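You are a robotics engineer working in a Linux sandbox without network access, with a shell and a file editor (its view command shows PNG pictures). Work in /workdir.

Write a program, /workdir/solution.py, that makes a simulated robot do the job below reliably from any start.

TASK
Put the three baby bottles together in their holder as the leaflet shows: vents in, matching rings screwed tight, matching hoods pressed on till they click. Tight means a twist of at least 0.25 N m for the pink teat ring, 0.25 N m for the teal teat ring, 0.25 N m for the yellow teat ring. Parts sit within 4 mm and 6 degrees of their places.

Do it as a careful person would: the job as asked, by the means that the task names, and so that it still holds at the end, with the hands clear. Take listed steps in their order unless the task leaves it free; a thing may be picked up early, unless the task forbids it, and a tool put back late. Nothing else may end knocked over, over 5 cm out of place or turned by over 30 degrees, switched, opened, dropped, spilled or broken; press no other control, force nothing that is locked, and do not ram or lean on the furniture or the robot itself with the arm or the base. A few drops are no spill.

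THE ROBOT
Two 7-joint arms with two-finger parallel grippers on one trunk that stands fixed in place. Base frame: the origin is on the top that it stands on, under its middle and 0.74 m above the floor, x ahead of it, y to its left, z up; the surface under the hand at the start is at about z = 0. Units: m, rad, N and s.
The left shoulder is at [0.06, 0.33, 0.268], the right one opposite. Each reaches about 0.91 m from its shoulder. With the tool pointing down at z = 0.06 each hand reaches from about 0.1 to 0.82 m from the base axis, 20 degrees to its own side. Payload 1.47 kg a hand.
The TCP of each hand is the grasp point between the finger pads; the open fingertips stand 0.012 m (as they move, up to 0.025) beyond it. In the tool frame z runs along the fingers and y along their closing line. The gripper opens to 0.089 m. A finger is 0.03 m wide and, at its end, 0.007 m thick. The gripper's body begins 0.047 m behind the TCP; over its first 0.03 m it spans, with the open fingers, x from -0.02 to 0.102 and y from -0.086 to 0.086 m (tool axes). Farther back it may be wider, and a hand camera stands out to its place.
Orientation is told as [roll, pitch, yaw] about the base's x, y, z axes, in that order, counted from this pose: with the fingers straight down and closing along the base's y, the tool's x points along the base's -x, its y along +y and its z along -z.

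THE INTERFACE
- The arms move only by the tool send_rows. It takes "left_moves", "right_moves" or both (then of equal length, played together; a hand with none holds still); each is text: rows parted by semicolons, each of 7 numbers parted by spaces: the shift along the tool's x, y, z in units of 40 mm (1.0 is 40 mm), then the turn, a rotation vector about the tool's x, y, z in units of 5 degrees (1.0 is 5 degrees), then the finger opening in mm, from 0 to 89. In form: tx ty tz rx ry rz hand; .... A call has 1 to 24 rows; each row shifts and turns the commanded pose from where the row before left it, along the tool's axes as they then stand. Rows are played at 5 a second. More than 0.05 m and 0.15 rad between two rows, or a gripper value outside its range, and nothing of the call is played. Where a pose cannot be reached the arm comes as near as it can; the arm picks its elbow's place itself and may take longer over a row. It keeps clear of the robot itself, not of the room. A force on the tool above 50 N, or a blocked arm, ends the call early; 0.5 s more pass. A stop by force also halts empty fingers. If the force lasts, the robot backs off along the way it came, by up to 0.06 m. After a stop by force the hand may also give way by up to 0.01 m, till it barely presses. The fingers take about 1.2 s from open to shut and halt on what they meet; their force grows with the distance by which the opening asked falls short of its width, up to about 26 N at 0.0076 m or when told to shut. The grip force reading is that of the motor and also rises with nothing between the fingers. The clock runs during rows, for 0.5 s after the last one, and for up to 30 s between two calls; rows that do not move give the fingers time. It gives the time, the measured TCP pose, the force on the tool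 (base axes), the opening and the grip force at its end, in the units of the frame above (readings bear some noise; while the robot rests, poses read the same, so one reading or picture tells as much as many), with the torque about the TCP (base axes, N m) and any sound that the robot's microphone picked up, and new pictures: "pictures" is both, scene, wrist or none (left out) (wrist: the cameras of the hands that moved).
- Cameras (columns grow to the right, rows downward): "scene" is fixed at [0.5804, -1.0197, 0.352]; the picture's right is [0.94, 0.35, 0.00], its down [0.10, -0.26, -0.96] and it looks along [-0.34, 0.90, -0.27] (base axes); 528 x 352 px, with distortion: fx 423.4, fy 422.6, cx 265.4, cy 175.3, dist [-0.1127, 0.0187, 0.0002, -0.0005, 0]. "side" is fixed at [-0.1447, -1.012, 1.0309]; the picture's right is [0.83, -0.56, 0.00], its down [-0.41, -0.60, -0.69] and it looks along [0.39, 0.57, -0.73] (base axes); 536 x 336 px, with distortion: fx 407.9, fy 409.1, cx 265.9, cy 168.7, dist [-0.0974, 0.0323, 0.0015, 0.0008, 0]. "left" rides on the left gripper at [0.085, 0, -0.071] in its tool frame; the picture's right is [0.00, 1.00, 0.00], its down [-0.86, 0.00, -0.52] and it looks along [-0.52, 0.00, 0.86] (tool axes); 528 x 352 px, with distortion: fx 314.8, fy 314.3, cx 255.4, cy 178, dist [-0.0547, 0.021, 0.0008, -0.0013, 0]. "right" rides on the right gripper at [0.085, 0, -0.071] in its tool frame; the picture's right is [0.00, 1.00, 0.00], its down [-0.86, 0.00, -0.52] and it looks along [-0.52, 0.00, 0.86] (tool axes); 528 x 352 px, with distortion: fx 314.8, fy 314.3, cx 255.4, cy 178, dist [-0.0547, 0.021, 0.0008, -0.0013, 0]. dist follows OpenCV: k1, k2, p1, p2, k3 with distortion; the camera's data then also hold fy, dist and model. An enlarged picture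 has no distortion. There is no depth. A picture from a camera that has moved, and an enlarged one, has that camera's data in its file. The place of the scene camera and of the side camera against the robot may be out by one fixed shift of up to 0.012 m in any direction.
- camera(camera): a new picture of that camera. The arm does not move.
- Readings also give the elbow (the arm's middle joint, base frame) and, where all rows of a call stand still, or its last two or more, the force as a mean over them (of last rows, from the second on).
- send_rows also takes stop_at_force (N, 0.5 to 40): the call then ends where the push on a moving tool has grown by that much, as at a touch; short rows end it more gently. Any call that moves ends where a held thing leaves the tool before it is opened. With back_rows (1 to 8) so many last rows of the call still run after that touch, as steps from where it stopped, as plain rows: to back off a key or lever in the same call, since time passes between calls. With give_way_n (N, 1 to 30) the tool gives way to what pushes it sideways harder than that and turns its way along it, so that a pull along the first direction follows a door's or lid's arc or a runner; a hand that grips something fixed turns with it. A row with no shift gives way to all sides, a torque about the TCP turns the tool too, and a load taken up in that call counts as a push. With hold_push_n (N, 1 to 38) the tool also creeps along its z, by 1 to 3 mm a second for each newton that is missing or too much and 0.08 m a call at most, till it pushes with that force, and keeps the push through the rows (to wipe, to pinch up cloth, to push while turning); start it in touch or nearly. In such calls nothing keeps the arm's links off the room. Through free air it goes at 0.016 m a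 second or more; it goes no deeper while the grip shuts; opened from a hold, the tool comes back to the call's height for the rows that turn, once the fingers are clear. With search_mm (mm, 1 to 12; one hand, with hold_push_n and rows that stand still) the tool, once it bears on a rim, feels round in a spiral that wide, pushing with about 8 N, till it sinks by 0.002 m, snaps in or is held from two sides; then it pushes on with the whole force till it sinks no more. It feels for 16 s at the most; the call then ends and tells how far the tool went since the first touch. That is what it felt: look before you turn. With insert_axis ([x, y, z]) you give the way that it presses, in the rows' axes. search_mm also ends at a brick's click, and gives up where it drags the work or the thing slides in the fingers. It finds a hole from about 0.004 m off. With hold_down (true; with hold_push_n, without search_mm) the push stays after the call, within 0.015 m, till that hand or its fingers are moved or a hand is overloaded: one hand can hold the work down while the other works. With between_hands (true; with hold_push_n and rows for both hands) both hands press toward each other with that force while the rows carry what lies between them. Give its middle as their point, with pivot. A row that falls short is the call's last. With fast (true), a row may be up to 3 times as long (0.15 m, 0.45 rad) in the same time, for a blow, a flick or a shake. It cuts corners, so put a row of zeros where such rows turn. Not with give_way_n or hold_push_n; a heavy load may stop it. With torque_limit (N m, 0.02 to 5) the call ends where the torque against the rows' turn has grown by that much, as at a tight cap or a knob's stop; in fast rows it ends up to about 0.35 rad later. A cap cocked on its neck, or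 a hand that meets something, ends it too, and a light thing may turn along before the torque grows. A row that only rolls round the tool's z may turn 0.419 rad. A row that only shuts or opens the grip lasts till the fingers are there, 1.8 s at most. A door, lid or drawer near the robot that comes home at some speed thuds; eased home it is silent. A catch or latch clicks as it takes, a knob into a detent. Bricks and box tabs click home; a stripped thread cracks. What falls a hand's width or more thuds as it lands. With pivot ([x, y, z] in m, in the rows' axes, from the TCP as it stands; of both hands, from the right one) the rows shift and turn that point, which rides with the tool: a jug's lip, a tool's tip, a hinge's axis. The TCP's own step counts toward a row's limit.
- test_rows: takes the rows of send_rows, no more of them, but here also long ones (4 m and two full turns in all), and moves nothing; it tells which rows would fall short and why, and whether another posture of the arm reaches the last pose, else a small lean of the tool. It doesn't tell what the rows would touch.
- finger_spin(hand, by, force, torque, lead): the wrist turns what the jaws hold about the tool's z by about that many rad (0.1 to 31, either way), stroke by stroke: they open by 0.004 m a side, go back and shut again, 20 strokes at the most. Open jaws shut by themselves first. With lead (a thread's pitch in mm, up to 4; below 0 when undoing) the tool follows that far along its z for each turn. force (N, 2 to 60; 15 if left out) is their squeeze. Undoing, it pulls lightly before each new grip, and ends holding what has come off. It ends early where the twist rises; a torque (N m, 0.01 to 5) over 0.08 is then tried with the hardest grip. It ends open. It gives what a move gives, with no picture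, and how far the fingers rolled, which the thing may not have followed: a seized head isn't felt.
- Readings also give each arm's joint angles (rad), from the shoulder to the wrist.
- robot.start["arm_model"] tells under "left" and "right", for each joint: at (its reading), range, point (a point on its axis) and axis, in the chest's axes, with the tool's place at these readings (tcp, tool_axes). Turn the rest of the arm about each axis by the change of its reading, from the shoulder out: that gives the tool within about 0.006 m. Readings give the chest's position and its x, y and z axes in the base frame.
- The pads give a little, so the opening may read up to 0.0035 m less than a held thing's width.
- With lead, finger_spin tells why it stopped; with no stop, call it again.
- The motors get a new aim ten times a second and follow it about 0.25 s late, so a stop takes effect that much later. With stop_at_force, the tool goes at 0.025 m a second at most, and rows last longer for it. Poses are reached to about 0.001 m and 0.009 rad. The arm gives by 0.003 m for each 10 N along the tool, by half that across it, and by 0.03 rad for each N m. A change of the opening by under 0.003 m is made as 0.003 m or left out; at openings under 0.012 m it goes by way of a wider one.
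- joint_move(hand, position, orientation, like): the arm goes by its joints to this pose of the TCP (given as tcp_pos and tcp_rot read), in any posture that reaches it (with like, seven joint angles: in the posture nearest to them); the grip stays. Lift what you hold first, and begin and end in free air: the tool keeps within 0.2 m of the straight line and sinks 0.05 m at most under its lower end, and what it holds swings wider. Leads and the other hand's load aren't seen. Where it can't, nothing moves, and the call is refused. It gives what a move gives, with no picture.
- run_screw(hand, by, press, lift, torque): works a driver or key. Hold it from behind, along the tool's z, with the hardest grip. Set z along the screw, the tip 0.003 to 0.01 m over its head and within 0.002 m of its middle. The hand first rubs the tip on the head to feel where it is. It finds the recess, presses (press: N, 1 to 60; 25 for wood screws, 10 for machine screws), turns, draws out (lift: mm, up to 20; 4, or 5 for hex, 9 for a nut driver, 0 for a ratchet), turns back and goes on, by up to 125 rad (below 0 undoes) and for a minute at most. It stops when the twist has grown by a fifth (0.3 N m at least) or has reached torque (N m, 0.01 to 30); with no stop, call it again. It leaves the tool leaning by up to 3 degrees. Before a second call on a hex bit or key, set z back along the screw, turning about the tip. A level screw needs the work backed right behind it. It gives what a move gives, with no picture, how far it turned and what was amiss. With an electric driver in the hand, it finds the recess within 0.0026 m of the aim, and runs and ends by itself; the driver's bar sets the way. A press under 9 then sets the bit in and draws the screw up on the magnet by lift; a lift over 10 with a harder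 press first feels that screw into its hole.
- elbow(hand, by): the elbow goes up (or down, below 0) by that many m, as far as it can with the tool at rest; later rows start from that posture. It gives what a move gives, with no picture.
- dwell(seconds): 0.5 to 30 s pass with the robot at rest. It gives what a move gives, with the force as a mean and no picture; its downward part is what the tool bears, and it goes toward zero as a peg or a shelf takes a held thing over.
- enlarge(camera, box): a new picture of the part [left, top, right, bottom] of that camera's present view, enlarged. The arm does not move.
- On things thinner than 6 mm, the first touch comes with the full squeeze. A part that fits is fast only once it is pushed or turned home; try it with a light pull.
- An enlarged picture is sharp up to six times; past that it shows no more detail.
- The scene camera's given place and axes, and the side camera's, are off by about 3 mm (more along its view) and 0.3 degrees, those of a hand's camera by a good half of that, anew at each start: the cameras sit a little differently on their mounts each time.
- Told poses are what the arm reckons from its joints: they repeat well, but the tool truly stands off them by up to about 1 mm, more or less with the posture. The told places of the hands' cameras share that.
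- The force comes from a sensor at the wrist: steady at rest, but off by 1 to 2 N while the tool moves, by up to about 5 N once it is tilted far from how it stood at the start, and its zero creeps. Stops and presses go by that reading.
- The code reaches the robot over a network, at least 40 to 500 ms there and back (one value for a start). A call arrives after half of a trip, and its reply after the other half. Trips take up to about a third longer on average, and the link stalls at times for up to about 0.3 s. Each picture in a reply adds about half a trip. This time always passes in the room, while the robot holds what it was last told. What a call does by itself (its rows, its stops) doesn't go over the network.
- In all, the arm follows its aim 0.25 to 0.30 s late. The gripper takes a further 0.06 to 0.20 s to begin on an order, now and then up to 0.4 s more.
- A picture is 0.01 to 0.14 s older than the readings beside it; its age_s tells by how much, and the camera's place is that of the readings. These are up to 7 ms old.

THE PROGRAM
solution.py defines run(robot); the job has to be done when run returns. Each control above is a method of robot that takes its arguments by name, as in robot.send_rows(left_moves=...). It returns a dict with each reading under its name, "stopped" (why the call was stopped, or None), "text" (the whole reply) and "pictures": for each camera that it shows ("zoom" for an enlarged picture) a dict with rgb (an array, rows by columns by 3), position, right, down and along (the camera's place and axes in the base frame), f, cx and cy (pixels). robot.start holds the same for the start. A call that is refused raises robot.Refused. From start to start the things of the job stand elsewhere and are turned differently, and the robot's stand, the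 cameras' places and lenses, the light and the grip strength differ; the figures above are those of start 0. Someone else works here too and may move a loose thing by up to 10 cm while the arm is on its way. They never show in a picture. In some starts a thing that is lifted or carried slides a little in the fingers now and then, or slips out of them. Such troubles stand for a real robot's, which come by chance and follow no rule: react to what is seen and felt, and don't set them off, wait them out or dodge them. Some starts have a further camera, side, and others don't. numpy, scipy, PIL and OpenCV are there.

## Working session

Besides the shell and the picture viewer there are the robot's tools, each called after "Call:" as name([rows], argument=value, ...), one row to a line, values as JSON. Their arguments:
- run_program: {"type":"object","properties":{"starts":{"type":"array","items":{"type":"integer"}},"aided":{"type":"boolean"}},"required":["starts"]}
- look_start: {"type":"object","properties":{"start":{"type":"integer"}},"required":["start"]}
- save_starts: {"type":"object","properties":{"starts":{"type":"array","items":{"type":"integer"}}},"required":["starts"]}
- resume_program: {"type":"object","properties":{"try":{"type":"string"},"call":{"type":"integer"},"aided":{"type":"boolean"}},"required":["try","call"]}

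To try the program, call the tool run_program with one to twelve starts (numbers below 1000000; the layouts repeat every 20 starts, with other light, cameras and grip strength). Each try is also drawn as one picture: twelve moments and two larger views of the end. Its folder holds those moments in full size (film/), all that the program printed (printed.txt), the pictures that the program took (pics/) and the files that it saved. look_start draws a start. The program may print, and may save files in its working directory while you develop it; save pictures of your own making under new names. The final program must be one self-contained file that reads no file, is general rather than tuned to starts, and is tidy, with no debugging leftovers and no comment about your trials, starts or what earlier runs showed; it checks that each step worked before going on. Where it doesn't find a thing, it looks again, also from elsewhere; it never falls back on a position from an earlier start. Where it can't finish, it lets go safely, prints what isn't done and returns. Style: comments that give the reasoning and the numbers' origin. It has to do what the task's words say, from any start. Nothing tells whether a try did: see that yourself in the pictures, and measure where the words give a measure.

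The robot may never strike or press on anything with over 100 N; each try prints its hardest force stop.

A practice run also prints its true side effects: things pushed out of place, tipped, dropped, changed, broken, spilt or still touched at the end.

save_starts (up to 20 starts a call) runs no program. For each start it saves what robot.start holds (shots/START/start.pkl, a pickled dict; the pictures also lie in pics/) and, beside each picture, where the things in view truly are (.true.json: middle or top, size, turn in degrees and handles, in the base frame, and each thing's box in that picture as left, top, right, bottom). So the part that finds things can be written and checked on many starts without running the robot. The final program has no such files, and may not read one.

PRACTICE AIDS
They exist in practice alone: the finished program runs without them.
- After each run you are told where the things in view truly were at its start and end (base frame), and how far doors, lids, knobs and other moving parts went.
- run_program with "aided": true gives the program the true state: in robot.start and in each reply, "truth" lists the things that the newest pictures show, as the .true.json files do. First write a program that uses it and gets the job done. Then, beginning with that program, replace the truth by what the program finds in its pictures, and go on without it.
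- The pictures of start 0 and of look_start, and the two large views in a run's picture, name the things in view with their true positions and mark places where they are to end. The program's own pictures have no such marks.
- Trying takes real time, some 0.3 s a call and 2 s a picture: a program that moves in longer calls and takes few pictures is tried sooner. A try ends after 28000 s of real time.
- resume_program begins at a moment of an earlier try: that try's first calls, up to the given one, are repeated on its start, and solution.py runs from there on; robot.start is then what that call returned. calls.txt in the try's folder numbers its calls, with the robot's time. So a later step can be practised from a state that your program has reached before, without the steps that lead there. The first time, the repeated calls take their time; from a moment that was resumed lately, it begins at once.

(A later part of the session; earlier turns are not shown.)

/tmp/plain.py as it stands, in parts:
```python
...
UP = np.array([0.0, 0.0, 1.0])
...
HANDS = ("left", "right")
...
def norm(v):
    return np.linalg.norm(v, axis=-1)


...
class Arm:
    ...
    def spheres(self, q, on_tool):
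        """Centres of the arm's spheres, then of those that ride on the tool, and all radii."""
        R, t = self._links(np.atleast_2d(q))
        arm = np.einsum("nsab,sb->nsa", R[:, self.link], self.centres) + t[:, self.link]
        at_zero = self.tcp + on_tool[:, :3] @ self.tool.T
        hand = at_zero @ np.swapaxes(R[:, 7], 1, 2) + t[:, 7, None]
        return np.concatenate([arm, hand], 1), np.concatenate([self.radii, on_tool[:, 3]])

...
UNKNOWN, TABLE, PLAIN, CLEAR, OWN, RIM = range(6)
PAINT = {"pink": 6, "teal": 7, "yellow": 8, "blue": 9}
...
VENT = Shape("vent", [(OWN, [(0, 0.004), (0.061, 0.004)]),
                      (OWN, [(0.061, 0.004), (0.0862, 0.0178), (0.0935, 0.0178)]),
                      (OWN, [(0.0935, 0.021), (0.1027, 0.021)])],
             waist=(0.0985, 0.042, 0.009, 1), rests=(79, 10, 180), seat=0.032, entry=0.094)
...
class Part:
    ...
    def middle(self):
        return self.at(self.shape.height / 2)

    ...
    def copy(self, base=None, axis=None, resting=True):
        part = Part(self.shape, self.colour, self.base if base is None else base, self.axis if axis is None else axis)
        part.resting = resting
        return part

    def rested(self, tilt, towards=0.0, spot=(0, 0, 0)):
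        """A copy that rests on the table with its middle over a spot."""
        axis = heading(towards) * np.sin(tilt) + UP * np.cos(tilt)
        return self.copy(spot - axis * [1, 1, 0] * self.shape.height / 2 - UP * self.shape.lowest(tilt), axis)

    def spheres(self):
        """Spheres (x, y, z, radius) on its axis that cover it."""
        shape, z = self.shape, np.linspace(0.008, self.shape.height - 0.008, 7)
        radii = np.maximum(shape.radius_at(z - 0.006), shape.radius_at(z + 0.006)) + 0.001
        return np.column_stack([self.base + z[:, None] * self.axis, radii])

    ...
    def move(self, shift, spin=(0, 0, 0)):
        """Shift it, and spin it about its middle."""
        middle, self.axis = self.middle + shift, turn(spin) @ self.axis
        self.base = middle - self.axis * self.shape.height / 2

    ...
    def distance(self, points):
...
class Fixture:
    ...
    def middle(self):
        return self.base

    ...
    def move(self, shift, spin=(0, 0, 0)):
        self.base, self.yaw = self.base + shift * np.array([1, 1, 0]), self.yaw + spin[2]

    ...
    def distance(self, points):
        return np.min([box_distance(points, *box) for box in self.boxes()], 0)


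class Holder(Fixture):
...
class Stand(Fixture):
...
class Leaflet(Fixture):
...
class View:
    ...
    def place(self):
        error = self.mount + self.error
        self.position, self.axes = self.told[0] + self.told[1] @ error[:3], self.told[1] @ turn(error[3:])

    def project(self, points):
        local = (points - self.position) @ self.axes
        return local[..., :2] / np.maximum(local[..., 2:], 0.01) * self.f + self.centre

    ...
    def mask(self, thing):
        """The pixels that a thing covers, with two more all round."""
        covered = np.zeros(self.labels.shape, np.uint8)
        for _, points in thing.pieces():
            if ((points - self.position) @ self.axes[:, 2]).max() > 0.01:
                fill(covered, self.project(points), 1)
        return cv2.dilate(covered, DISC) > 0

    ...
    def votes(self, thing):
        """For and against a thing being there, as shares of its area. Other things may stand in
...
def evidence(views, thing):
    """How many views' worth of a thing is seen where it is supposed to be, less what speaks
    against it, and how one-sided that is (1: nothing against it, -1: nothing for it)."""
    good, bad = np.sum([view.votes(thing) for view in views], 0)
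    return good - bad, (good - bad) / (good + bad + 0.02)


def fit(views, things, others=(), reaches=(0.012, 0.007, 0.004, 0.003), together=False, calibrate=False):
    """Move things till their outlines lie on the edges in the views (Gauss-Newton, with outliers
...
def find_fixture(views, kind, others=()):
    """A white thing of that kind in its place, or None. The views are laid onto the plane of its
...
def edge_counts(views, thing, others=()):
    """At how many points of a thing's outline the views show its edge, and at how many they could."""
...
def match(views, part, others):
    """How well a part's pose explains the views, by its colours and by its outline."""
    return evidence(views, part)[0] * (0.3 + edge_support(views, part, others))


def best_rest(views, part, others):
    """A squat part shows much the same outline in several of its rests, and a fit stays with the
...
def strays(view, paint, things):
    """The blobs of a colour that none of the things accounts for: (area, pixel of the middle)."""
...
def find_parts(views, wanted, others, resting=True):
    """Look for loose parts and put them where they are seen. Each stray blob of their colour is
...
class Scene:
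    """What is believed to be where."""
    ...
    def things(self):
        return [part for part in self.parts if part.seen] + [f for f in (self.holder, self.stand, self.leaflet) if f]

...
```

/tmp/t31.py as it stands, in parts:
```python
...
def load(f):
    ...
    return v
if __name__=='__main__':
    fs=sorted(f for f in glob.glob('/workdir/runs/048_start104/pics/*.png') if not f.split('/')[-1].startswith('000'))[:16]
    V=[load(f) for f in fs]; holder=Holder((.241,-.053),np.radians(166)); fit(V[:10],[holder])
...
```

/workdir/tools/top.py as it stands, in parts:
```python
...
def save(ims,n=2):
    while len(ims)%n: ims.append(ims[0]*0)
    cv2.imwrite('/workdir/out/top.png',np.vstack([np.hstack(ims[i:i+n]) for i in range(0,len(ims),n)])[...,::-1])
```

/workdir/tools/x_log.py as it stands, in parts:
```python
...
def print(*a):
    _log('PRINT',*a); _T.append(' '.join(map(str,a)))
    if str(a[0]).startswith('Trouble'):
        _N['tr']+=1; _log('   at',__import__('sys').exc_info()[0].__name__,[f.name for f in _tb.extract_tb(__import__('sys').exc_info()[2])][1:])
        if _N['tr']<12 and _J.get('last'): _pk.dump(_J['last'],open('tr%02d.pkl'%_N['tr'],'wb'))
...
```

```bash
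cd /workdir; sed -n 135,335p src/40_vision.py; cat tools/fake.py; cat tools/x_log.py /tmp/keep.py | head -80
```

```text
            along = np.linspace(0, ends[-1], int(np.clip(ends[-1] / 3, 8, 150)), endpoint=False)
            edge = np.searchsorted(ends, along, side="right")
            back = ((ends[edge] - along) / (lengths[edge] + 1e-9))[:, None]
            sample = points[edge] * back + points[(edge + 1) % len(points)] * (1 - back)
            at = self.project(sample)
            keep = (at > 2).all(1) & (at < self.size - 3).all(1) & ((sample - self.position) @ self.axes[:, 2] > 0.03)
            on_paint = np.zeros(len(at), bool)
            for k, (its_look, _, corners, _, outward) in enumerate(hulls):
                out = [(u @ outward.T - (corners * outward).sum(1)).max(1) for u in (at, at + 2 * normals[edge])]
                if k > i or (k < i and its_look == look):  # no edge shows behind a piece or on a like one
                    keep &= (out[0] > -0.05) & (out[1] > 1.2)
                elif k < i:
                    on_paint |= out[1] < -2
            # A clear piece has no edge of its own, but the paint behind it ends there.
            sense, look, keep = (-1, thing.paint, keep & on_paint) if look == CLEAR else (1, look, keep)
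            found.append((sample[keep], at[keep], sense * normals[edge][keep], np.full(keep.sum(), look)))
        return [np.concatenate(column) for column in zip(*found)]

    def edges(self, thing, reach, others):
        """Search up to reach (m) across a thing's outline for the edge in the picture. Gives the
        outline's points where there is one, the directions in space across it, how far out the
        edge lies (m), and at how many points it could be looked for."""
        points, pixels, normals, looks = self.outline(thing)
        clear = ~hidden(points, self.position, [o for o in others if o is not thing])
        points, pixels, normals, looks = points[clear], pixels[clear], normals[clear], looks[clear]
        if len(points) < 4:
            return points[:0], points[:0], np.zeros(0), 0
        half = int(np.clip(reach * self.scale(thing.middle), 2, 40)) + 3
        offsets = np.arange(-half, half + 1.0)
        line = (pixels[:, None] + offsets[:, None] * normals[:, None]).astype(np.float32)
        colours = cv2.remap(self.image, line[..., 0], line[..., 1], cv2.INTER_LINEAR)
        labels = cv2.remap(self.labels, line[..., 0], line[..., 1], cv2.INTER_NEAREST)
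        inside = labels == looks[:, None]
        outside = ~inside & (labels != UNKNOWN)
        # A shadow's edge changes the brightness alone, so for colours little but the hue counts.
        change, beyond = colours[:, 2:] - colours[:, :-2], unit(np.roll(colours, -2, 1)[:, 1:-1] + 2)
        shading = beyond * np.sum(change * beyond, 2, keepdims=True)
        slope = norm(change - np.where(looks == PLAIN, 0, 0.7)[:, None, None] * shading)
        score = slope[:, 2:-2] * (inside[:, :-6] | inside[:, 1:-5]) * (outside[:, 6:] | outside[:, 5:-1])
        score *= (labels[:, 6:] != UNKNOWN) * np.exp(-(offsets[3:-3] / half) ** 2)
        best, rows = score.argmax(1), np.arange(len(score))
        before, peak, after = (slope[rows, best + 2 + k] for k in (-1, 0, 1))
        found = offsets[best + 3] + np.clip((after - before) / np.maximum(2 * (2 * peak - before - after), 1e-3), -1, 1)
        found -= 0.5 * (looks == PLAIN)  # white blooms by half a pixel
        good = score[rows, best] > 5
        across = unit(np.cross(self.rays(pixels + normals[:, ::-1] * [-1, 1]), self.rays(pixels)))
        depth = (points - self.position) @ self.axes[:, 2]
        edge = self.position + self.rays(pixels + found[:, None] * normals) * depth[:, None]
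        # A teat's outline is lost against a white background.
        lost = (looks == PLAIN) & inside[:, half + 3] & isinstance(thing, Part)
        looked = np.sum((labels[:, half + 3] != UNKNOWN) & ~lost)
        return points[good], across[good], np.sum((edge - points) * across, 1)[good], looked


def hidden(points, camera, things):
    """Which points lie behind one of the things: each line of sight is walked in safe steps."""
    covered = np.zeros(len(points), bool)
    if len(points) == 0:
        return covered
    way, far, middle = unit(camera - points), norm(camera - points), points.mean(0)
    for thing in things:
        offset, sight = thing.middle - middle, unit(camera - middle)
        spread = norm(points - middle).max() + (0.065 if isinstance(thing, Part) else 0.3)
        if norm(offset - sight * max(offset @ sight, 0)) < spread:
            walked = np.full(len(points), 0.002)
            for _ in range(8):
                gap = thing.distance(points + way * walked[:, None])
                covered |= gap < 0.0005
                walked = np.minimum(walked + np.maximum(1.3 * gap, 0.004), far)
    return covered


def evidence(views, thing):
    """How many views' worth of a thing is seen where it is supposed to be, less what speaks
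    against it, and how one-sided that is (1: nothing against it, -1: nothing for it)."""
    good, bad = np.sum([view.votes(thing) for view in views], 0)
    return good - bad, (good - bad) / (good + bad + 0.02)


def fit(views, things, others=(), reaches=(0.012, 0.007, 0.004, 0.003), together=False, calibrate=False):
    """Move things till their outlines lie on the edges in the views (Gauss-Newton, with outliers
    weighed down), each by itself or together. With calibrate, the cameras' errors are unknowns too, with the specified
    spreads: 1.7 mm and 0.17 degrees for a mount, and under 1 mm for the arm in each posture."""
    mounts = list({id(view.mount): view.mount for view in views}.values())
    blocks = things + (views + mounts if calibrate else [])
    count = 1 if together else len(blocks)
    slot = {id(block): 6 * (i % count) + np.arange(6) for i, block in enumerate(blocks)}
    prior, moved = np.zeros((6 * count, 6 * count)), np.zeros(6 * count)
    for block in blocks:
        if isinstance(block, View):
            axes, spread = np.eye(3), [0.0005] * 3 + [0.001] * 3
        elif isinstance(block, np.ndarray):
            axes, spread = np.eye(3), [0.0015] * 3 + [0.003] * 3
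        else:
            axes, spread = block.freedom()
        both = np.kron(np.eye(2), axes)
        prior[np.ix_(slot[id(block)], slot[id(block)])] = both / np.square(spread) @ both.T
    for reach in reaches:
        normal, pull = prior.copy(), -prior @ moved
        for view in views:
            for thing in things:
                points, across, offset, _ = view.edges(thing, reach, (*things, *others))
                if len(points) < 4:
                    continue
                J = np.zeros((len(points), len(moved)))
                J[:, slot[id(thing)]] = np.hstack([across, np.cross(points - thing.middle, across)])
                if calibrate:
                    lever = np.cross(points - view.position, across) @ view.axes
                    J[:, slot[id(view)]] = J[:, slot[id(view.mount)]] = -np.hstack([across @ view.axes, lever])
                # An edge is good to half a pixel, the shapes to 0.3 mm; neighbours err alike.
                noise = np.hypot(0.5 / view.scale(thing.middle), 0.0003)
                weight = min(0.4, 25 / len(points)) / (noise ** 2 * (1 + (offset / max(reach / 3, noise)) ** 2) ** 2)
                normal += J.T @ (J * weight[:, None])
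                pull += J.T @ (weight * offset)
        step = np.linalg.solve(normal, pull)
        moved += step
        for block in blocks:
            change = step[slot[id(block)]]
            if isinstance(block, View):
                block.error += change
            elif isinstance(block, np.ndarray):
                block += change
            else:
                block.move(change[:3], change[3:])
        for view in views:
            view.place()


def find_fixture(views, kind, others=()):
    """A white thing of that kind in its place, or None. The views are laid onto the plane of its
    first box's top, where that face is white in all of them and has table round it in at least one."""
    cell, corner, size = 0.004, np.array([-0.15, -0.8]), (270, 400)
    (_, _, z), half, _ = kind.BOXES[0]
    white, seen, table = np.zeros((3, *size[::-1]), np.float32)
    cols, rows = np.arange(size[0]), np.arange(size[1])[:, None]
    for view in views:
        plane = np.column_stack([(cell, 0, 0), (0, cell, 0), np.append(corner, z + half[2]) - view.position])
        H = view.K @ view.axes.T @ plane
        labels = cv2.warpPerspective(view.labels, H, size, flags=cv2.INTER_NEAREST | cv2.WARP_INVERSE_MAP)
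        labels[cols * H[2, 0] + rows * H[2, 1] < -H[2, 2]] = UNKNOWN  # behind the camera
        white += (labels == PLAIN) - 2.0 * (labels == TABLE)
        seen += labels != UNKNOWN
        table = np.maximum(table, labels == TABLE)
    white /= np.maximum(seen, 1)
    grid = np.stack(np.meshgrid(*[np.arange(-62, 63) * cell] * 2), -1)
    scores, yaws = [], np.radians(np.arange(*kind.YAWS, 4))
    for yaw in yaws:
        out = (np.abs(grid @ turn(UP * yaw)[:2, :2]) - half[:2]).max(-1)
        face, strip = np.float32(out < 0), np.float32((out > 0.002) & (out < 0.016))
        scores.append(cv2.filter2D(white, -1, face / face.sum()) + cv2.filter2D(table, -1, strip / strip.sum()))
    scores, best, most = np.array(scores), None, 0
    scores[:, :, (corner[0] + cell * cols < kind.NEAREST) | (corner[0] + cell * cols > 0.85)] = -9
    for _ in range(6):
        k, row, col = np.unravel_index(scores.argmax(), scores.shape)
        scores[:, max(row - 12, 0):row + 13, max(col - 12, 0):col + 13] = -9
        guess = kind(corner + cell * np.array([col, row]), yaws[k])
        if all(norm(guess.base - o.base) > 0.07 for o in others if isinstance(o, Fixture)):
            fit(views, [guess], others, reaches=(0.016, 0.012, 0.009, 0.007, 0.005, 0.003))
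            # A stretch of wall or floor may match as closely, but only with a little of the outline.
            support = edge_support(views, guess, others)
            amount = edge_support(views, guess, others, doubt=1000)
            if support > kind.SUPPORT and amount > most:
                best, most = guess, amount
    return best


def edge_counts(views, thing, others=()):
    """At how many points of a thing's outline the views show its edge, and at how many they could."""
    near = looked = 0
    for view in views:
        offsets, count = view.edges(thing, 0.004, others)[2:]
        near, looked = near + np.sum(np.abs(offsets) < 1.2 / view.scale(thing.middle) + 0.001), looked + count
    return near, looked


def edge_support(views, thing, others=(), doubt=20):
    """The share of these, with doubt more points counted as showing no edge."""
    near, looked = edge_counts(views, thing, others)
    return near / (looked + doubt)


def match(views, part, others):
    """How well a part's pose explains the views, by its colours and by its outline."""
    return evidence(views, part)[0] * (0.3 + edge_support(views, part, others))


def best_rest(views, part, others):
    """A squat part shows much the same outline in several of its rests, and a fit stays with the
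    one that it began with. So where a sixth of the outline is amiss, all of them are tried. Another
    pose has to match better by a fifth; by more, if it has to lean on something."""
    near, looked = edge_counts(views, part, others)
    best, most = part, 1.2 * match(views, part, others)
    for posture in [*part.shape.postures(), None] if near < 0.84 * looked else ():
        guess = part.rested(*posture, part.middle * [1, 1, 0]) if posture else best.copy(resting=False)
        fit(views, [guess], others, reaches=(0.014, 0.011, 0.008, 0.006, 0.004, 0.003))
        amount = match(views, guess, others) / (1 if guess.resting else 1.15)
        if amount > max(most, 0) and norm(guess.middle - part.middle) < 0.03:
            best, most = guess, amount
    return best


"kinematic stand-in for the robot: no pictures, no physics"
import pickle,numpy as np,time
from scipy.spatial.transform import Rotation
class Fake:
    class Refused(Exception): pass
    def __init__(s,n,G):
        s.start=pickle.load(open(f'/workdir/shots/{n}/start.pkl','rb')); s.st={k:v for k,v in s.start.items() if k!='pictures'}; s.G=G; s.n=0
        s.arms={h:G['Arm'](s.start['arm_model'][h],np.array(s.start['chest position'])) for h in('left','right')}
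    def set(s,h,q):
        p,R=s.arms[h].pose(np.array(q)); s.st=dict(s.st); s.st[h+'_joint angles']=list(q); s.st[h+'_tcp_pos']=p.tolist(); s.st[h+'_tcp_rot']=Rotation.from_matrix(R@s.G['TOOL_DOWN']).as_euler('xyz').tolist(); s.n+=1; return s.st
    def joint_move(s,hand,position,orientation,like): return s.set(hand,like)
    def camera(s,camera): return dict(pictures={camera:None},truth=[dict(name='vent stand',centre=[.42,.15,.05],yaw=-90)])


# ---- development logging (not part of the final program)
import time as _time, pickle as _pk, traceback as _tb, builtins as _bi
np.set_printoptions(precision=4,suppress=True,linewidth=220)
_L=open('log.txt','w'); _J={}; _N=Counter(); _T=[]
def _log(*a):
    m=_J.get('job'); _bi.print('%6.1f %5.0f #%d'%(m.mover.state['t'] if m else 0,_time.process_time(),_N['calls']),*a,file=_L,flush=True)
def print(*a):
    _log('PRINT',*a); _T.append(' '.join(map(str,a)))
    if str(a[0]).startswith('Trouble'):
        _N['tr']+=1; _log('   at',__import__('sys').exc_info()[0].__name__,[f.name for f in _tb.extract_tb(__import__('sys').exc_info()[2])][1:])
        if _N['tr']<12 and _J.get('last'): _pk.dump(_J['last'],open('tr%02d.pkl'%_N['tr'],'wb'))
def _snap(sc): return dict(parts=[(p.base.copy(),p.axis.copy(),p.seen,p.resting,p.fast) for p in sc.parts],fix=[x and (x.base.copy(),x.yaw) for x in(sc.holder,sc.stand,sc.leaflet)],order=sc.holder and sc.holder.order,stacks={c:[sc.parts.index(p) for p in s] for c,s in sc.stacks.items()})
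_NAME={'bottle':'%s bottle','vent':'vent tube%.0s','teat ring':'%s teat ring','hood':'%s bottle hood'}
def _err(part,truth):
    T=[t for t in truth or() if t['name']==(_NAME[part.shape.name]%part.colour if isinstance(part,Part) else 'bottle holder')]
    if not T: return '?'
    if not isinstance(part,Part): return '%s dyaw %.1f'%(((part.base-T[0]['centre'])*1e3).round(1)[:2],(np.degrees(part.yaw)-T[0]['yaw']+90)%180-90)
    t=min(T,key=lambda t:norm(part.middle-t['centre'])); return '%s tilt %.0f/%.0f'%(((part.middle-t['centre'])*1e3).round(1),np.degrees(part.tilt),t['tilt'])
class _R:
    def __init__(s,r): s.r=r; s.start=r.start; s.Refused=r.Refused
    def __getattr__(s,n):
        def f(**a):
            _N['calls']+=1; q0=n=='joint_move' and _J['job'].mover.joints(a['hand'])
            if _J['job'].mover.state['t']>TMAX or _N['tr']>TRMAX: raise RuntimeError('dev limit')
            try: d=getattr(s.r,n)(**a)
            except s.Refused as e: _log('  REFUSED',n,str(e)[:150],a.get('hand'),np.round(q0,2),np.round(a.get('like',0),2),'other',_J['job'].mover.joints(other(a.get('hand'))).round(2)); raise
            if n=='camera': _J['pic']=d; _N['pics']+=1
            elif n=='send_rows':
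                h='left' if 'left_moves' in a else 'right'
                _log('    rows',h[0],a[h+'_moves'].count(';')+1,{k:v for k,v in a.items() if 'moves' not in k and k!='insert_axis'} or '',d[h+'_tcp_pos'],'F',d[h+'_wrist_force'],'Tz',d[h+'_torque'][2],'op',d[h+'_opening'],(d['stopped'] or '')[:140],d.get('heard') or '')
            elif n=='joint_move':
                e=np.abs(np.array(d[a['hand']+'_joint angles'])-a['like']).max()
                if e>.3 or d['stopped'] or d.get('heard'): _log('    JM',a['hand'],'off %.2f'%e,d['stopped'],d.get('heard'),q0.round(2),np.round(a['like'],2),np.round(d[a['hand']+'_joint angles'],2),'other',_J['job'].mover.joints(other(a['hand'])).round(2))
            return d
        return f
def _wrap(cls,name,show):
    f=getattr(cls,name)
    def g(self,*a,**k):
        _log(name,show(self,*a,**k)); return f(self,*a,**k)
    setattr(cls,name,g)
def _w(w): return w and '%s %s lean %.0f cost %.1f at %s'%(w.hand,w.hold.part,np.degrees(w.hold.lean),w.cost,w.p)
for _n in('pick','push','put'): _wrap(Job,_n,lambda s,w,c=None:'%s %s'%(_w(w and w[0]),c or ''))
for _n in('screw','click'): _wrap(Job,_n,lambda s,p,st:st)
_wrap(Job,'make_room',lambda s,p,w:w)
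_wrap(Job,'approach',lambda s,w,c=None:_w(w))
_survey=Eyes.survey
def _sv(self):
    _log('survey'); _J['views']=[]; pre=_snap(self.scene)
    try: _survey(self)
    finally:
        V,_J['views']=_J['views'],None; _N['sv']+=1; truth=[t for v in V for t in v['reply'].get('truth') or()]
        if 1<_N['sv']<5 or any(not p.seen for p in self.scene.parts) and _N['sv']<7: _pk.dump(dict(views=V,pre=pre,post=_snap(self.scene)),open('sv%02d.pkl'%_N['sv'],'wb'))
        _log('  surveyed',len(V),'unseen',[str(p) for p in self.scene.parts if not p.seen],{c:len(s) for c,s in self.scene.stacks.items()},self.scene.holder and self.scene.holder.order)
        if truth: _log('  err',_err(self.scene.holder,truth),[_err(p,truth) for p in self.scene.parts if p.seen])
Eyes.survey=_sv
_ml=Eyes.measure_load
def _m(v,h,p,R):
    b=_ml(v,h,p,R); _J['sup']=edge_support([v],b); return b
Eyes.measure_load=staticmethod(_m)
_view=Eyes.view
def _vw(self,hand,depth=2.0):
    h=self.mover.load[hand]; before=h and (h.base.copy(),h.axis.copy()); sn=_snap(self.scene)
    v=_view(self,hand,depth); _J['view']=v
    rec=dict(hand=hand,depth=depth,reply=_J['pic'],state={k:x for k,x in self.mover.state.items() if k!='pictures'},mounts={k:m.copy() for k,m in self.mounts.items()},scene=sn,load=h and (self.scene.parts.index(h.part),h.lean,h.z,h.width,*before))
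    if _J.get('views') is not None: _J['views'].append(rec)
    else:
        _J['last']=rec
        if KEEP: _N['kept']+=1; _pk.dump(rec,open('v%03d.pkl'%_N['kept'],'wb'))
    if h: _log('   load',h.part,'moved',((h.at(h.z)-before[0]-h.z*before[1])*1e3).round(1),'%.1f deg'%np.degrees(angle_between(h.axis,before[1])),'sup %.2f'%_J['sup'],'err',_err(h.carried(*self.mover.pose(hand)),_J['pic'].get('truth')))
    return v
Eyes.view=_vw
_look=Job.look
def _lk(self,hand,point,colour=None,part=None):
    t=part or (self.scene.stacks[colour][-1] if colour and self.scene.stacks[colour] else self.scene.holder if colour else None); b=t and t.middle.copy()
    try: _look(self,hand,point,colour,part)
    finally:
        v=_J['view']
        if t: _log('   look',_N['kept'],t,'moved',((t.middle-b)*1e3).round(1),'ev %.2f/%.2f'%evidence([v],t),'edge %d/%d'%edge_counts([v],t,self.scene.things()),'err',_err(t,_J['pic'].get('truth')))
```

```bash
cd /workdir; cat src/50_motion.py | sed -n 1,317p
```

```text
# ----------------------------------------------------------------------------- moving


class Trouble(Exception):
    """A step did not work; whoever catches this looks again and tries anew."""


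class Replan(Trouble):
    """Things are about where they were, but the plan won't do; no survey is needed."""


class Mast(Fixture):
    """The clamp and pole between the arms, triangulated from pictures, and ample room for the head
    on top of the pole. Its x is the base's -y."""
    BOXES = [((0, 0, 0.04), (0.052, 0.052, 0.05), 0), ((0, -0.028, 0.10), (0.03, 0.105, 0.025), 0),
             ((0, -0.095, 0.46), (0.02, 0.02, 0.38), 0.253), ((0, -0.13, 0.98), (0.11, 0.20, 0.24), 0)]


class Unseen(Fixture):
    """Until the leaflet is found, the far side of the table counts as taken up to above its height."""
    BOXES = [((0.85, 0, 0), (0.27, 1, 0.29), 0), ((0.85, 0, 0), (0.37, 1, 0.19), 0)]


class Scene:
    """What is believed to be where."""

    def __init__(self):
        self.parts = [Part(shape, "blue" if shape is VENT else colour) for shape in SHAPES for colour in COLOURS]
        self.stacks = {colour: [] for colour in COLOURS}  # the parts in each well, from the bottom up
        self.holder = self.stand = self.leaflet = None
        self.mast = Mast(yaw=-np.pi / 2)
        self.crowded = []  # points round which the hands have lacked room
        self.foreseen = []  # parts as they will stand later, while a plan for then is tried

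    def things(self):
        return [part for part in self.parts if part.seen] + [f for f in (self.holder, self.stand, self.leaflet) if f]

    def loose(self):
        return [part for part in self.parts if not any(part in stack for stack in self.stacks.values())]

    def seat(self, part, colour):
        """The part as it would sit next in a well."""
        stack = self.stacks[colour]
        below = stack[-1].base if stack else self.holder.well(colour)
        return part.copy([below[0], below[1], part.shape.seat], UP)

    def fits(self, part, colour):
        """Does a part come next in a well?"""
        return part.colour in (colour, "blue") and SHAPES.index(part.shape) == len(self.stacks[colour])

    def under(self, colour):
        return [self.holder, *self.stacks[colour]]

    def distance(self, points, skip=()):
        """From each point to the nearest thing, up to 0.15 m; the table itself is not counted."""
        far_side = self.leaflet.wall_distance(points) if self.leaflet else Unseen().distance(points)
        out = np.minimum(np.minimum(self.mast.distance(points), far_side), 0.15)
        low = points[..., 2] < 0.36
        for thing in self.things() + self.foreseen:
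            if thing not in skip:
                out[low] = np.minimum(out[low], thing.distance(points[low]))
        return out


def sphere_gaps(a, ra, b, rb):
    """Least gap between two sets of spheres, for each of the leading index's cases."""
    a, b = a.astype(np.float32), b.astype(np.float32)
    square = (a * a).sum(-1)[..., None] + (b * b).sum(-1)[..., None, :] - 2 * a @ np.swapaxes(b, -1, -2)
    return (np.sqrt(np.maximum(square, 0)) - (ra[:, None] + rb).astype(np.float32)).min((-1, -2))


class Mover:
    """The robot's two arms: where they are, what they hold, and how to move them safely."""

    THING_GAP, ROBOT_GAP = 0.025, 0.025  # kept on the way from one place to the next
    TRAVEL_HEIGHT = 0.14  # above any loose part, even one that someone has moved meanwhile
    ASIDE = 1.35  # rad: an arm that is swung out this far leaves the whole table to the other

    def __init__(self, robot, scene):
        self.robot, self.scene, self.state = robot, scene, robot.start
        chest = np.array(robot.start["chest position"])
        self.arms = {h: Arm(robot.start["arm_model"][h], chest) for h in HANDS}
        self.aim = {h: self.pose(h) for h in HANDS}  # the commanded pose, which rows start from
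        self.asked = {h: self.opening(h) for h in HANDS}  # the commanded opening
        self.load = {h: None for h in HANDS}  # the part in the hand, placed in the tool's frame
        self.unreached = {h: [] for h in HANDS}  # poses from which the robot would not go on
        self.heard = ""  # the sounds so far
        self.random = np.random.default_rng(0)

    # --- readings

    def pose(self, hand):
        R = Rotation.from_euler("xyz", self.state[hand + "_tcp_rot"]).as_matrix() @ TOOL_DOWN
        return np.array(self.state[hand + "_tcp_pos"]), R

    def joints(self, hand):
        return np.array(self.state[hand + "_joint angles"])

    def opening(self, hand):
        return self.state[hand + "_opening"]

    def force(self, hand):
        return np.array(self.state[hand + "_wrist_force"])

    def call(self, name, **arguments):
        self.state = getattr(self.robot, name)(**arguments)
        self.heard += str(self.state.get("heard") or "")

    # --- clearances

    def tool_spheres(self, hand):
        spheres = hand_spheres(self.opening(hand))
        return np.vstack([spheres, self.load[hand].spheres()]) if self.load[hand] else spheres

    def body(self, hand, q=None):
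        """The spheres of an arm as it stands, or in a posture."""
        centres, radii = self.arms[hand].spheres(self.joints(hand) if q is None else q, self.tool_spheres(hand))
        return centres[0], radii

    def robot_gap(self, hand, centres, radii, beside=None):
        """Least gap to the arm's own earlier links and to the other arm (or the spheres given for it)."""
        link = np.append(self.arms[hand].link, np.full(len(radii) - len(ARM_SPHERES), 8))
        gap = sphere_gaps(centres, radii, *(beside or self.body(other(hand))))
        # The spheres are some 5 mm fatter than the links, which shows where the arm folds up;
        # from its own column, though, the robot keeps the hand 10 mm and the wrist 25 mm further off.
        for late, early, leeway in ((link == 8, link <= 1, -0.003), ((link >= 5) & (link < 8), link <= 1, -0.018),
                                    (link >= 5, link == 2, 0.012), (link == 8, (link == 3) | (link == 4), 0.012)):
            gap = np.minimum(gap, leeway + sphere_gaps(centres[:, late], radii[late], centres[:, early], radii[early]))
        return gap

    def gaps(self, hand, q, spheres, skip=(), beside=None):
        """For each posture: least gap to the things, to the table and to the robot."""
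        centres, radii = self.arms[hand].spheres(q, spheres)
        moving = np.append(self.arms[hand].link >= 2, np.ones(len(spheres), bool))
        things = (self.scene.distance(centres[:, moving], skip) - radii[moving]).min(1)
        table = (centres[:, moving, 2] - radii[moving]).min(1)
        return things, table, self.robot_gap(hand, centres, radii, beside)

    def slack(self, hand, q):
        """By how much each posture is clear enough for travelling: of the things, of the table and of
        the robot. Fourthly, the elbow has to be up: joint_move swaps a posture in which it rises by
        less than about a quarter for another one."""
        things, table, robot = self.gaps(hand, q, self.tool_spheres(hand))
        return np.column_stack([things - self.THING_GAP, (table - self.TRAVEL_HEIGHT) / 3, robot - self.ROBOT_GAP,
                                (self.arms[hand].elbow_rise(q) - 0.28) / 10])

    # --- travelling by the joints

    def route(self, hand, goal):
        """Postures that lead to the goal in straight joint moves (a two-tree random search), or None."""
        start = self.joints(hand)
        at_ends = self.slack(hand, np.array([start, goal]))

        def between(a, b):
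            return a + (b - a) * np.linspace(0, 1, int(np.abs(b - a).max() / 0.04) + 2)[:, None]

        def fine(q):
            # An end may itself be tight in one respect; that demand then grows with the distance from it.
            allowed = [s - 0.003 + 0.02 * np.abs(q - e).max(1)[:, None] for s, e in zip(at_ends, (start, goal))]
            return (self.slack(hand, q) >= np.minimum(0, np.minimum(*allowed))).all(1)

        def grow(tree, towards):
            near = int(np.argmin(norm((np.array([q for q, _ in tree]) - towards) * JOINT_WEIGHTS)))
            line = between(tree[near][0], towards)
            good = fine(line)
            steps = len(line) - 1 if good.all() else np.argmin(good) - 3
            if steps > 0:
                tree.append((line[steps], near))
            return good.all()

        def branch(tree):
            path, i = [], len(tree) - 1
            while i is not None:
                path.append(tree[i][0])
                i = tree[i][1]
            return path

        trees = [(start, None)], [(goal, None)]
        joined = grow(trees[0], goal)
        for attempt in range(500):
            if joined:
                break
            a, b = trees[attempt % 2], trees[1 - attempt % 2]
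            # The tight spots are at the ends, so half of the samples lie round one of them.
            sample = start + (goal - start) * np.clip(self.random.uniform(-0.5, 1.5, 1 + 6 * (attempt % 3 == 0)), 0, 1)
            sample += self.random.normal(size=7) * [1, 1, 0.4, 1, 0.6, 1, 1] * min(0.25 + attempt / 150, 0.8)
            sample[1] -= 0.3  # leaning back draws the hand in and up
            sample[5] = max(sample[5], min(start[5], goal[5], 0.4))  # the wrist is not flipped without need
            limits = self.arms[hand].limits
            grow(a, np.clip(sample, limits[:, 0] + 0.2, limits[:, 1] - 0.15))
            joined = grow(b, a[-1][0])
        if not joined:
            return None
        path = branch(trees[0])[::-1] + branch(trees[1])[1:] if len(trees[1]) > 1 else branch(trees[0])[::-1]
        if norm(path[-1] - goal) > 1e-9:
            path.append(goal)
        short = [0]
        while short[-1] < len(path) - 1:
            short.append(next(j for j in range(len(path) - 1, short[-1], -1)
                              if j == short[-1] + 1 or fine(between(path[short[-1]], path[j])).all()))
        return [path[i] for i in short]

    def legs(self, hand, a, b, bow):
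        """Split a joint move till each leg is one that joint_move takes as it is: the tool within
        bow of its chord (0.2 m are allowed) and 0.035 m under its lower end (0.05 m are allowed).
        It also tips a load the shortest way from its first slant to its last, whatever the joints do."""
        share = np.linspace(0, 1, 11)[:, None]
        p, R = self.arms[hand].pose(a + (b - a) * share)
        chord, slant = (x[0] + (x[-1] - x[0]) * share for x in (p, R[:, 2]))
        if (norm(p - chord).max() < bow and p[:, 2].min() > min(p[0, 2], p[-1, 2]) - 0.035
                and not (self.load[hand] and (angle_between(R[:, 2], slant).max() > 0.08 or abs(b[6] - a[6]) > 2.5))):
            return [b]
        return self.legs(hand, a, (a + b) / 2, bow) + self.legs(hand, (a + b) / 2, b, bow)

    def travel(self, hand, goal):
        """Go to a posture along a checked route; False if there is none. Where the robot refuses a
        leg or takes another posture than the one asked, a new route is sought from there."""
        for attempt in range(4):
            path = self.route(hand, goal)
            if path is None:
                return False
            legs = [q for a, b in zip(path, path[1:]) for q in self.legs(hand, a, b, 0.15 / (1 + 2 * attempt))]
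            if all(self.leg(hand, q) for q in legs):
                return True
        return False

    def leg(self, hand, q):
        """One joint move. With a load the robot refuses some, near a straight wrist; the tool is then
        led along the same path by rows. Tells whether the arm has come to about that posture."""
        arm, start = self.arms[hand], self.joints(hand)
        p, R = arm.pose(q)
        try:
            self.call("joint_move", hand=hand, position=p.tolist(), like=q.tolist(),
                      orientation=Rotation.from_matrix(R @ TOOL_DOWN).as_euler("xyz").tolist())
        except self.robot.Refused:
            if not self.load[hand]:
                return False
            count = int(np.abs(q - start) @ [1, 1, 1, 1, 0.4, 0.4, 0.4] / 0.04) + 2  # within a row's limits
            self.trace(hand, list(zip(*arm.pose(np.linspace(start, q, count)[1:]))))
        now, axes = self.pose(hand)
        there = not self.state["stopped"] and norm(now - p) < 0.005 and norm(turn_between(axes, R)) < 0.05
        self.aim[hand] = (p, R) if there else (now, axes)
        if self.state["stopped"]:
            raise Trouble(f"the {hand} arm was stopped: {self.state['stopped']}")
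        return there and np.abs(self.joints(hand) - q).max() < 0.5

    def parked(self, hand, out=ASIDE):
        """Swung out to the side by so many rad, with the tool down."""
        arm, roll = self.arms[hand], np.clip(self.joints(hand)[6], -2.5, 2.5)
        return np.array([arm.side * arm.axes[0, 2] * out, -0.35, 0, 2.05, 0, 1.44, roll])

    def park(self, hand, out=ASIDE):
        goal = self.parked(hand, out)
        return np.abs(self.joints(hand) - goal).max() < 0.2 or self.travel(hand, goal)

    def use(self, hand):
        """Get the other arm out of this one's way. Where they bar each other, either may have to give
        way first, and only in part if its shoulder can't swing past the other's wrist."""
        if not self.park(other(hand)) and not any(
                self.park(first, out) and self.park(other(first)) and self.park(other(hand))
                for out in (self.ASIDE, 0.2, -0.4) for first in (hand, other(hand))):
            raise Trouble(f"no clear way for the {other(hand)} arm")

    # --- moving by rows

    def trace(self, hand, poses, **options):
        """Lead the tool through poses, one a row. Gives why the call stopped, or None."""
        for first in range(0, len(poses), 24):
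            chain, lines = [self.aim[hand]] + poses[first:first + 24], []
            for (p0, R0), (p, R) in zip(chain, chain[1:]):
                numbers = [*((p - p0) @ R0 / 0.04), *(np.degrees(turn_between(R0, R)) / 5), self.asked[hand] * 1000]
                lines.append(" ".join(f"{n:.5f}" for n in numbers))
            self.call("send_rows", **{hand + "_moves": ";".join(lines)}, **options)
            # After a stop or a held push, the robot's aim is about where the tool is.
            self.aim[hand] = self.pose(hand) if self.state["stopped"] or "hold_push_n" in options else chain[-1]
            if self.state["stopped"]:
                return self.state["stopped"]

    def rows(self, hand, p=None, R=None, step=0.025, least=1, **options):
        """Move the tool straight to (p, R), by step or 0.1 rad a row at the most."""
        p0, R0 = self.aim[hand]
        shift, spin = np.zeros(3) if p is None else p - p0, np.zeros(3) if R is None else turn_between(R0, R)
        count = int(max(least, np.ceil(norm(shift) / step), np.ceil(norm(spin) / 0.1)))
        shares = np.arange(1, count + 1) / count
        return self.trace(hand, [(p0 + shift * k, R0 @ turn(spin * k)) for k in shares], **options)

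    def slide(self, hand, p, R=None, **options):
        """A straight move that has to get there. Rows that the robot can't follow end short silently."""
        R = self.aim[hand][1] if R is None else R
        for _ in range(3):  # after a stop the aim is known only to a few mm, which a second go makes up
            stopped = self.rows(hand, p, R, **options)
            now, axes = self.pose(hand)
            if not stopped and norm(now - p) < 0.0015 and norm(turn_between(axes, R)) < 0.02:
                return
            self.aim[hand] = now, axes
            if stopped or norm(now - p) > 0.02:
                break
        if stopped:
            raise Trouble(f"the {hand} hand was stopped: {stopped}")
        if norm(now - p) > 0.003 or norm(turn_between(axes, R)) > 0.05:
            self.unreached[hand].append((now, axes))
            raise Replan(f"the {hand} hand can't get there")

    def grip(self, hand, opening):
        self.asked[hand] = min(opening, FULLY_OPEN)
        self.rows(hand)

    def press(self, hand, newtons, free, deepest):
        """Push down with a force, free being the reading in the air, but not below the TCP height
        deepest. The arm gives 0.3 mm a newton; 1.5 mm a row keeps the push from overshooting."""
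        for _ in range(12):  # enough to follow a bottle that slides all the way down its well
            short = newtons - (self.force(hand)[2] - free)
            if abs(short) < 1.5 or (short > 0 and self.pose(hand)[0][2] < deepest):
                break
            self.rows(hand, self.aim[hand][0] - UP * np.clip(short * 0.0003, -0.012, 0.004), step=0.0015)
```

```bash
cd /workdir; cat > /tmp/t34.py <<'EOF'
import sys,json,glob,os,pickle; sys.path.insert(0,'/tmp')
from t31 import *
def pics(run,lo,hi):
    fs=sorted((f for f in glob.glob(run+'/pics/*.png')),key=lambda f:int(f.split('/')[-1].split('_')[0]))
    return [f for f in fs if lo<=int(f.split('/')[-1].split('_')[0])<=hi]
def views(fs,M):
    V=[]
    for f in fs:
        v=load(f); v.mount=M['left' if 'left' in f else 'right']; v.place(); V.append(v)
    return V
def show(p): return 'mid %s axis %s tilt %.1f rest %s'%((p.middle*1e3).round(1),p.axis.round(3),np.degrees(p.tilt),p.resting)
if __name__=='__main__':
    run='/workdir/runs/049_start124'; M={h:np.zeros(6) for h in HANDS}
    V=views(pics(run,1,35),M)
    sc=Scene(); sc.leaflet=find_fixture(V,Leaflet)
    for v in V: v.backdrop|=v.mask(sc.leaflet)|v.mask(sc.mast)
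    sc.holder=find_fixture(V,Holder,[sc.leaflet]); sc.stand=find_fixture(V,Stand,[sc.leaflet,sc.holder])
    find_parts(V,sc.parts,sc.things())
    fit(V,[t for t in sc.things() if t is not sc.leaflet],sc.things(),reaches=(0.008, 0.006, 0.005, 0.004, 0.003, 0.003), calibrate=True)
    if any(not p.seen for p in sc.parts): print('missing'); find_parts(V,[p for p in sc.parts if not p.seen],sc.things());find_parts(V,[p for p in sc.parts if not p.seen],sc.things(),resting=False)
    for f in (sc.leaflet,sc.holder,sc.stand): print(f,f.base*1e3,np.degrees(f.yaw))
    for p in sc.parts:
        if p.shape is VENT: print(p.seen,show(p))
    pickle.dump((M,[(p.base,p.axis,p.seen,p.resting) for p in sc.parts],[(f.base,f.yaw) for f in (sc.leaflet,sc.holder,sc.stand)]),open('/tmp/s124.pkl','wb'))
    vent=min((p for p in sc.parts if p.shape is VENT),key=lambda p:norm(p.middle-[.47,.169,.015])); others=[t for t in sc.things() if t is not vent]
    for name,W in (('close',views(pics(run,194,194),M)),('sv2',views(pics(run,197,219),M)),('sv3',views(pics(run,222,244),M))):
        f=vent.copy(resting=vent.resting); fit(W,[f],others); print(name,'fit',show(f),evidence(W,f),edge_counts(W,f,others))
        f=best_rest(W,f,others); print(name,'rest',show(f),evidence(W,f),edge_counts(W,f,others))
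EOF
python3 /tmp/t34.py; python3 - <<'EOF'
import json,glob
for f in glob.glob('/workdir/shots/4/pics/*.true.json')[:1]+glob.glob('/workdir/shots/4/*.true.json')[:1]:
    d=json.load(open(f)); 
    for t in (d if isinstance(d,list) else d.get('things',d)):
        if 'vent' in str(t.get('name')): print(t)
EOF
```

```text
leaflet [ 692.22 -114.67    0.  ] -90.5771090769672
holder [241.76 -52.96   0.  ] 166.3356881796571
stand [458.28 165.97   0.  ] 88.74867205041592
True mid [433.6 -84.1  12.4] axis [0.78 0.6  0.18] tilt 79.5 rest True
True mid [339.8 358.2  12.8] axis [ 0.45 -0.88  0.18] tilt 79.4 rest True
True mid [528.5 195.6  13.7] axis [-0.58 -0.79  0.19] tilt 79.0 rest True
close fit mid [539.5 193.8  11.2] axis [-0.69 -0.7   0.16] tilt 80.8 rest True (np.float64(0.24890086980387194), np.float64(0.29783731912529426)) (np.int64(41), np.int64(109))
close rest mid [539.5 193.8  11.2] axis [-0.69 -0.7   0.16] tilt 80.8 rest True (np.float64(0.24890086980387194), np.float64(0.29783731912529426)) (np.int64(41), np.int64(109))
sv2 fit mid [528.2 196.1  13.7] axis [-0.57 -0.8   0.19] tilt 79.1 rest True (np.float64(0.6430596698593984), np.float64(0.5256407341435698)) (np.int64(21), np.int64(67))
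sv2 rest mid [528.2 196.1  13.7] axis [-0.57 -0.8   0.19] tilt 79.1 rest True (np.float64(0.6430596698593984), np.float64(0.5256407341435698)) (np.int64(21), np.int64(67))
sv3 fit mid [528.4 195.8  13.6] axis [-0.58 -0.79  0.19] tilt 78.9 rest True (np.float64(0.7312799964500825), np.float64(0.5836693095709576)) (np.int64(20), np.int64(64))
sv3 rest mid [528.4 195.8  13.6] axis [-0.58 -0.79  0.19] tilt 78.9 rest True (np.float64(0.7312799964500825), np.float64(0.5836693095709576)) (np.int64(20), np.int64(64))
{'name': 'vent tube', 'centre': [0.47, 0.169, 0.015], 'size': [0.042, 0.042, 0.103], 'yaw': 85.0, 'tilt': 83, 'foot_top_z': [-0.016, 0.047], 'box': [220, 234, 263, 254]}
{'name': 'vent tube', 'centre': [0.339, 0.357, 0.013], 'size': [0.042, 0.042, 0.103], 'yaw': 27.0, 'tilt': 79, 'foot_top_z': [-0.017, 0.043], 'box': [309, 258, 355, 296]}
{'name': 'vent tube', 'centre': [0.433, -0.084, 0.013], 'size': [0.042, 0.042, 0.103], 'yaw': 127.0, 'tilt': 79, 'foot_top_z': [-0.017, 0.043], 'box': [201, 163, 227, 186]}
{'name': 'vent stand', 'centre': [0.457, 0.165, 0.052], 'size': [0.22, 0.084, 0.103], 'yaw': -91.0, 'tilt': 0, 'foot_top_z': [0.0, 0.103], 'box': [215, 179, 284, 283]}
```

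```bash
cd /workdir; cat > /tmp/t35.py <<'EOF'
from t34 import *
import plain
M,P,F=pickle.load(open('/tmp/s124.pkl','rb'))
sc=Scene(); sc.leaflet,sc.holder,sc.stand=Leaflet(*F[0]),Holder(*F[1]),Stand(*F[2])
for p,(b,a,s,r) in zip(sc.parts,P): p.base,p.axis,p.seen,p.resting=b,a,s,r
run='/workdir/runs/049_start124'
vent=sc.parts[5]; others=[t for t in sc.things() if t is not vent]
true=vent.rested(np.radians(83),np.radians(-5),(.47,.169,0)); true.move(UP*(.015-true.middle[2]))
out=[]
for name,W in (('sv1',views(pics(run,1,35),M)),('close',views(pics(run,194,194),M)),('sv2',views(pics(run,197,219),M)),('sv3',views(pics(run,222,244),M))):
    for v in W: v.backdrop|=v.mask(sc.leaflet)|v.mask(sc.mast)
    for lab,g in (('wrong',vent),('true',true),('true79',vent.rested(np.radians(79),np.radians(-5),(.47,.169,0)))):
        f=g.copy(); fit(W,[f],others); print(name,lab,show(f),np.round(evidence(W,f),2),edge_counts(W,f,others),'match %.2f'%match(W,f,others),'apart %.4f'%min(t.distance(f.spheres()[:,:3]).min() for t in others))
    if name=='sv1':
        for i,v in enumerate(W):
            print(i,[(round(a*1e4,1),c.round()) for a,c in strays(v,PAINT['blue'],others)], v.votes(true).round(2), v.votes(vent).round(2))
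            c=v.project(true.middle)
            if (c>0).all() and (c<v.size).all():
                im=v.rgb.copy(); im2=im.copy(); im2[v.labels==PAINT['blue']]=(255,0,0); im2[v.labels==UNKNOWN]//=3
                for im_ in (im,im2):
                    out.append(cv2.resize(cv2.getRectSubPix(im_,(130,130),tuple(map(float,c))),None,fx=3,fy=3,interpolation=cv2.INTER_NEAREST))
while len(out)%4: out.append(out[0]*0)
Image.fromarray(np.vstack([np.hstack(out[i:i+4]) for i in range(0,len(out),4)])).save('/tmp/o.png')
EOF
cd /tmp; python3 t35.py
```

```text
sv1 wrong mid [528.2 196.   13.7] axis [-0.57 -0.8   0.19] tilt 79.0 rest True [1.03 0.71] (np.int64(22), np.int64(66)) match 0.57 apart 0.0182
sv1 true mid [472.  170.2  14.5] axis [ 0.98 -0.1   0.15] tilt 81.4 rest True [1.72 0.84] (np.int64(100), np.int64(127)) match 1.68 apart 0.0040
sv1 true79 mid [471.8 170.5  15.1] axis [ 0.98 -0.1   0.17] tilt 80.4 rest True [1.71 0.84] (np.int64(97), np.int64(121)) match 1.69 apart 0.0038
0 [] [0. 0.] [0. 0.]
1 [] [0. 0.] [0. 0.]
2 [] [0. 0.] [0. 0.]
3 [] [0.01 0.  ] [0. 0.]
4 [(np.float64(4.0), array([422., 204.]))] [0.19 0.01] [0. 0.]
5 [(np.float64(4.6), array([ 64., 204.])), (np.float64(5.1), array([ 68., 235.]))] [0.37 0.07] [0.23 0.05]
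6 [] [0.02 0.  ] [0. 0.]
7 [(np.float64(11.1), array([274., 199.]))] [0.54 0.04] [0.57 0.09]
8 [] [0.05 0.01] [0. 0.]
9 [(np.float64(3.9), array([286., 203.])), (np.float64(8.9), array([284., 237.]))] [0.57 0.04] [0.41 0.08]
close wrong mid [539.5 193.8  11.2] axis [-0.69 -0.7   0.16] tilt 80.8 rest True [0.25 0.3 ] (np.int64(41), np.int64(109)) match 0.15 apart 0.0169
close true mid [470.8 169.8  14.7] axis [ 0.99 -0.1   0.13] tilt 82.7 rest True [0.92 0.95] (np.int64(86), np.int64(86)) match 1.03 apart 0.0052
close true79 mid [470.5 169.3  14.1] axis [ 0.99 -0.1   0.13] tilt 82.3 rest True [0.92 0.95] (np.int64(84), np.int64(85)) match 1.02 apart 0.0043
sv2 wrong mid [528.2 196.1  13.7] axis [-0.57 -0.8   0.19] tilt 79.1 rest True [0.64 0.53] (np.int64(21), np.int64(67)) match 0.35 apart 0.0181
sv2 true mid [472.  170.   14.2] axis [ 0.98 -0.11  0.14] tilt 82.0 rest True [1.32 0.73] (np.int64(98), np.int64(127)) match 1.27 apart 0.0041
sv2 true79 mid [471.9 170.2  14.6] axis [ 0.98 -0.1   0.16] tilt 81.0 rest True [1.31 0.72] (np.int64(98), np.int64(130)) match 1.25 apart 0.0039
sv3 wrong mid [528.4 195.8  13.6] axis [-0.58 -0.79  0.19] tilt 78.9 rest True [0.73 0.58] (np.int64(20), np.int64(64)) match 0.39 apart 0.0182
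sv3 true mid [472.2 170.   14.3] axis [ 0.98 -0.11  0.14] tilt 81.8 rest True [1.38 0.75] (np.int64(94), np.int64(126)) match 1.30 apart 0.0041
sv3 true79 mid [471.9 170.3  14.9] axis [ 0.98 -0.1   0.16] tilt 80.7 rest True [1.37 0.75] (np.int64(97), np.int64(126)) match 1.32 apart 0.0039
```

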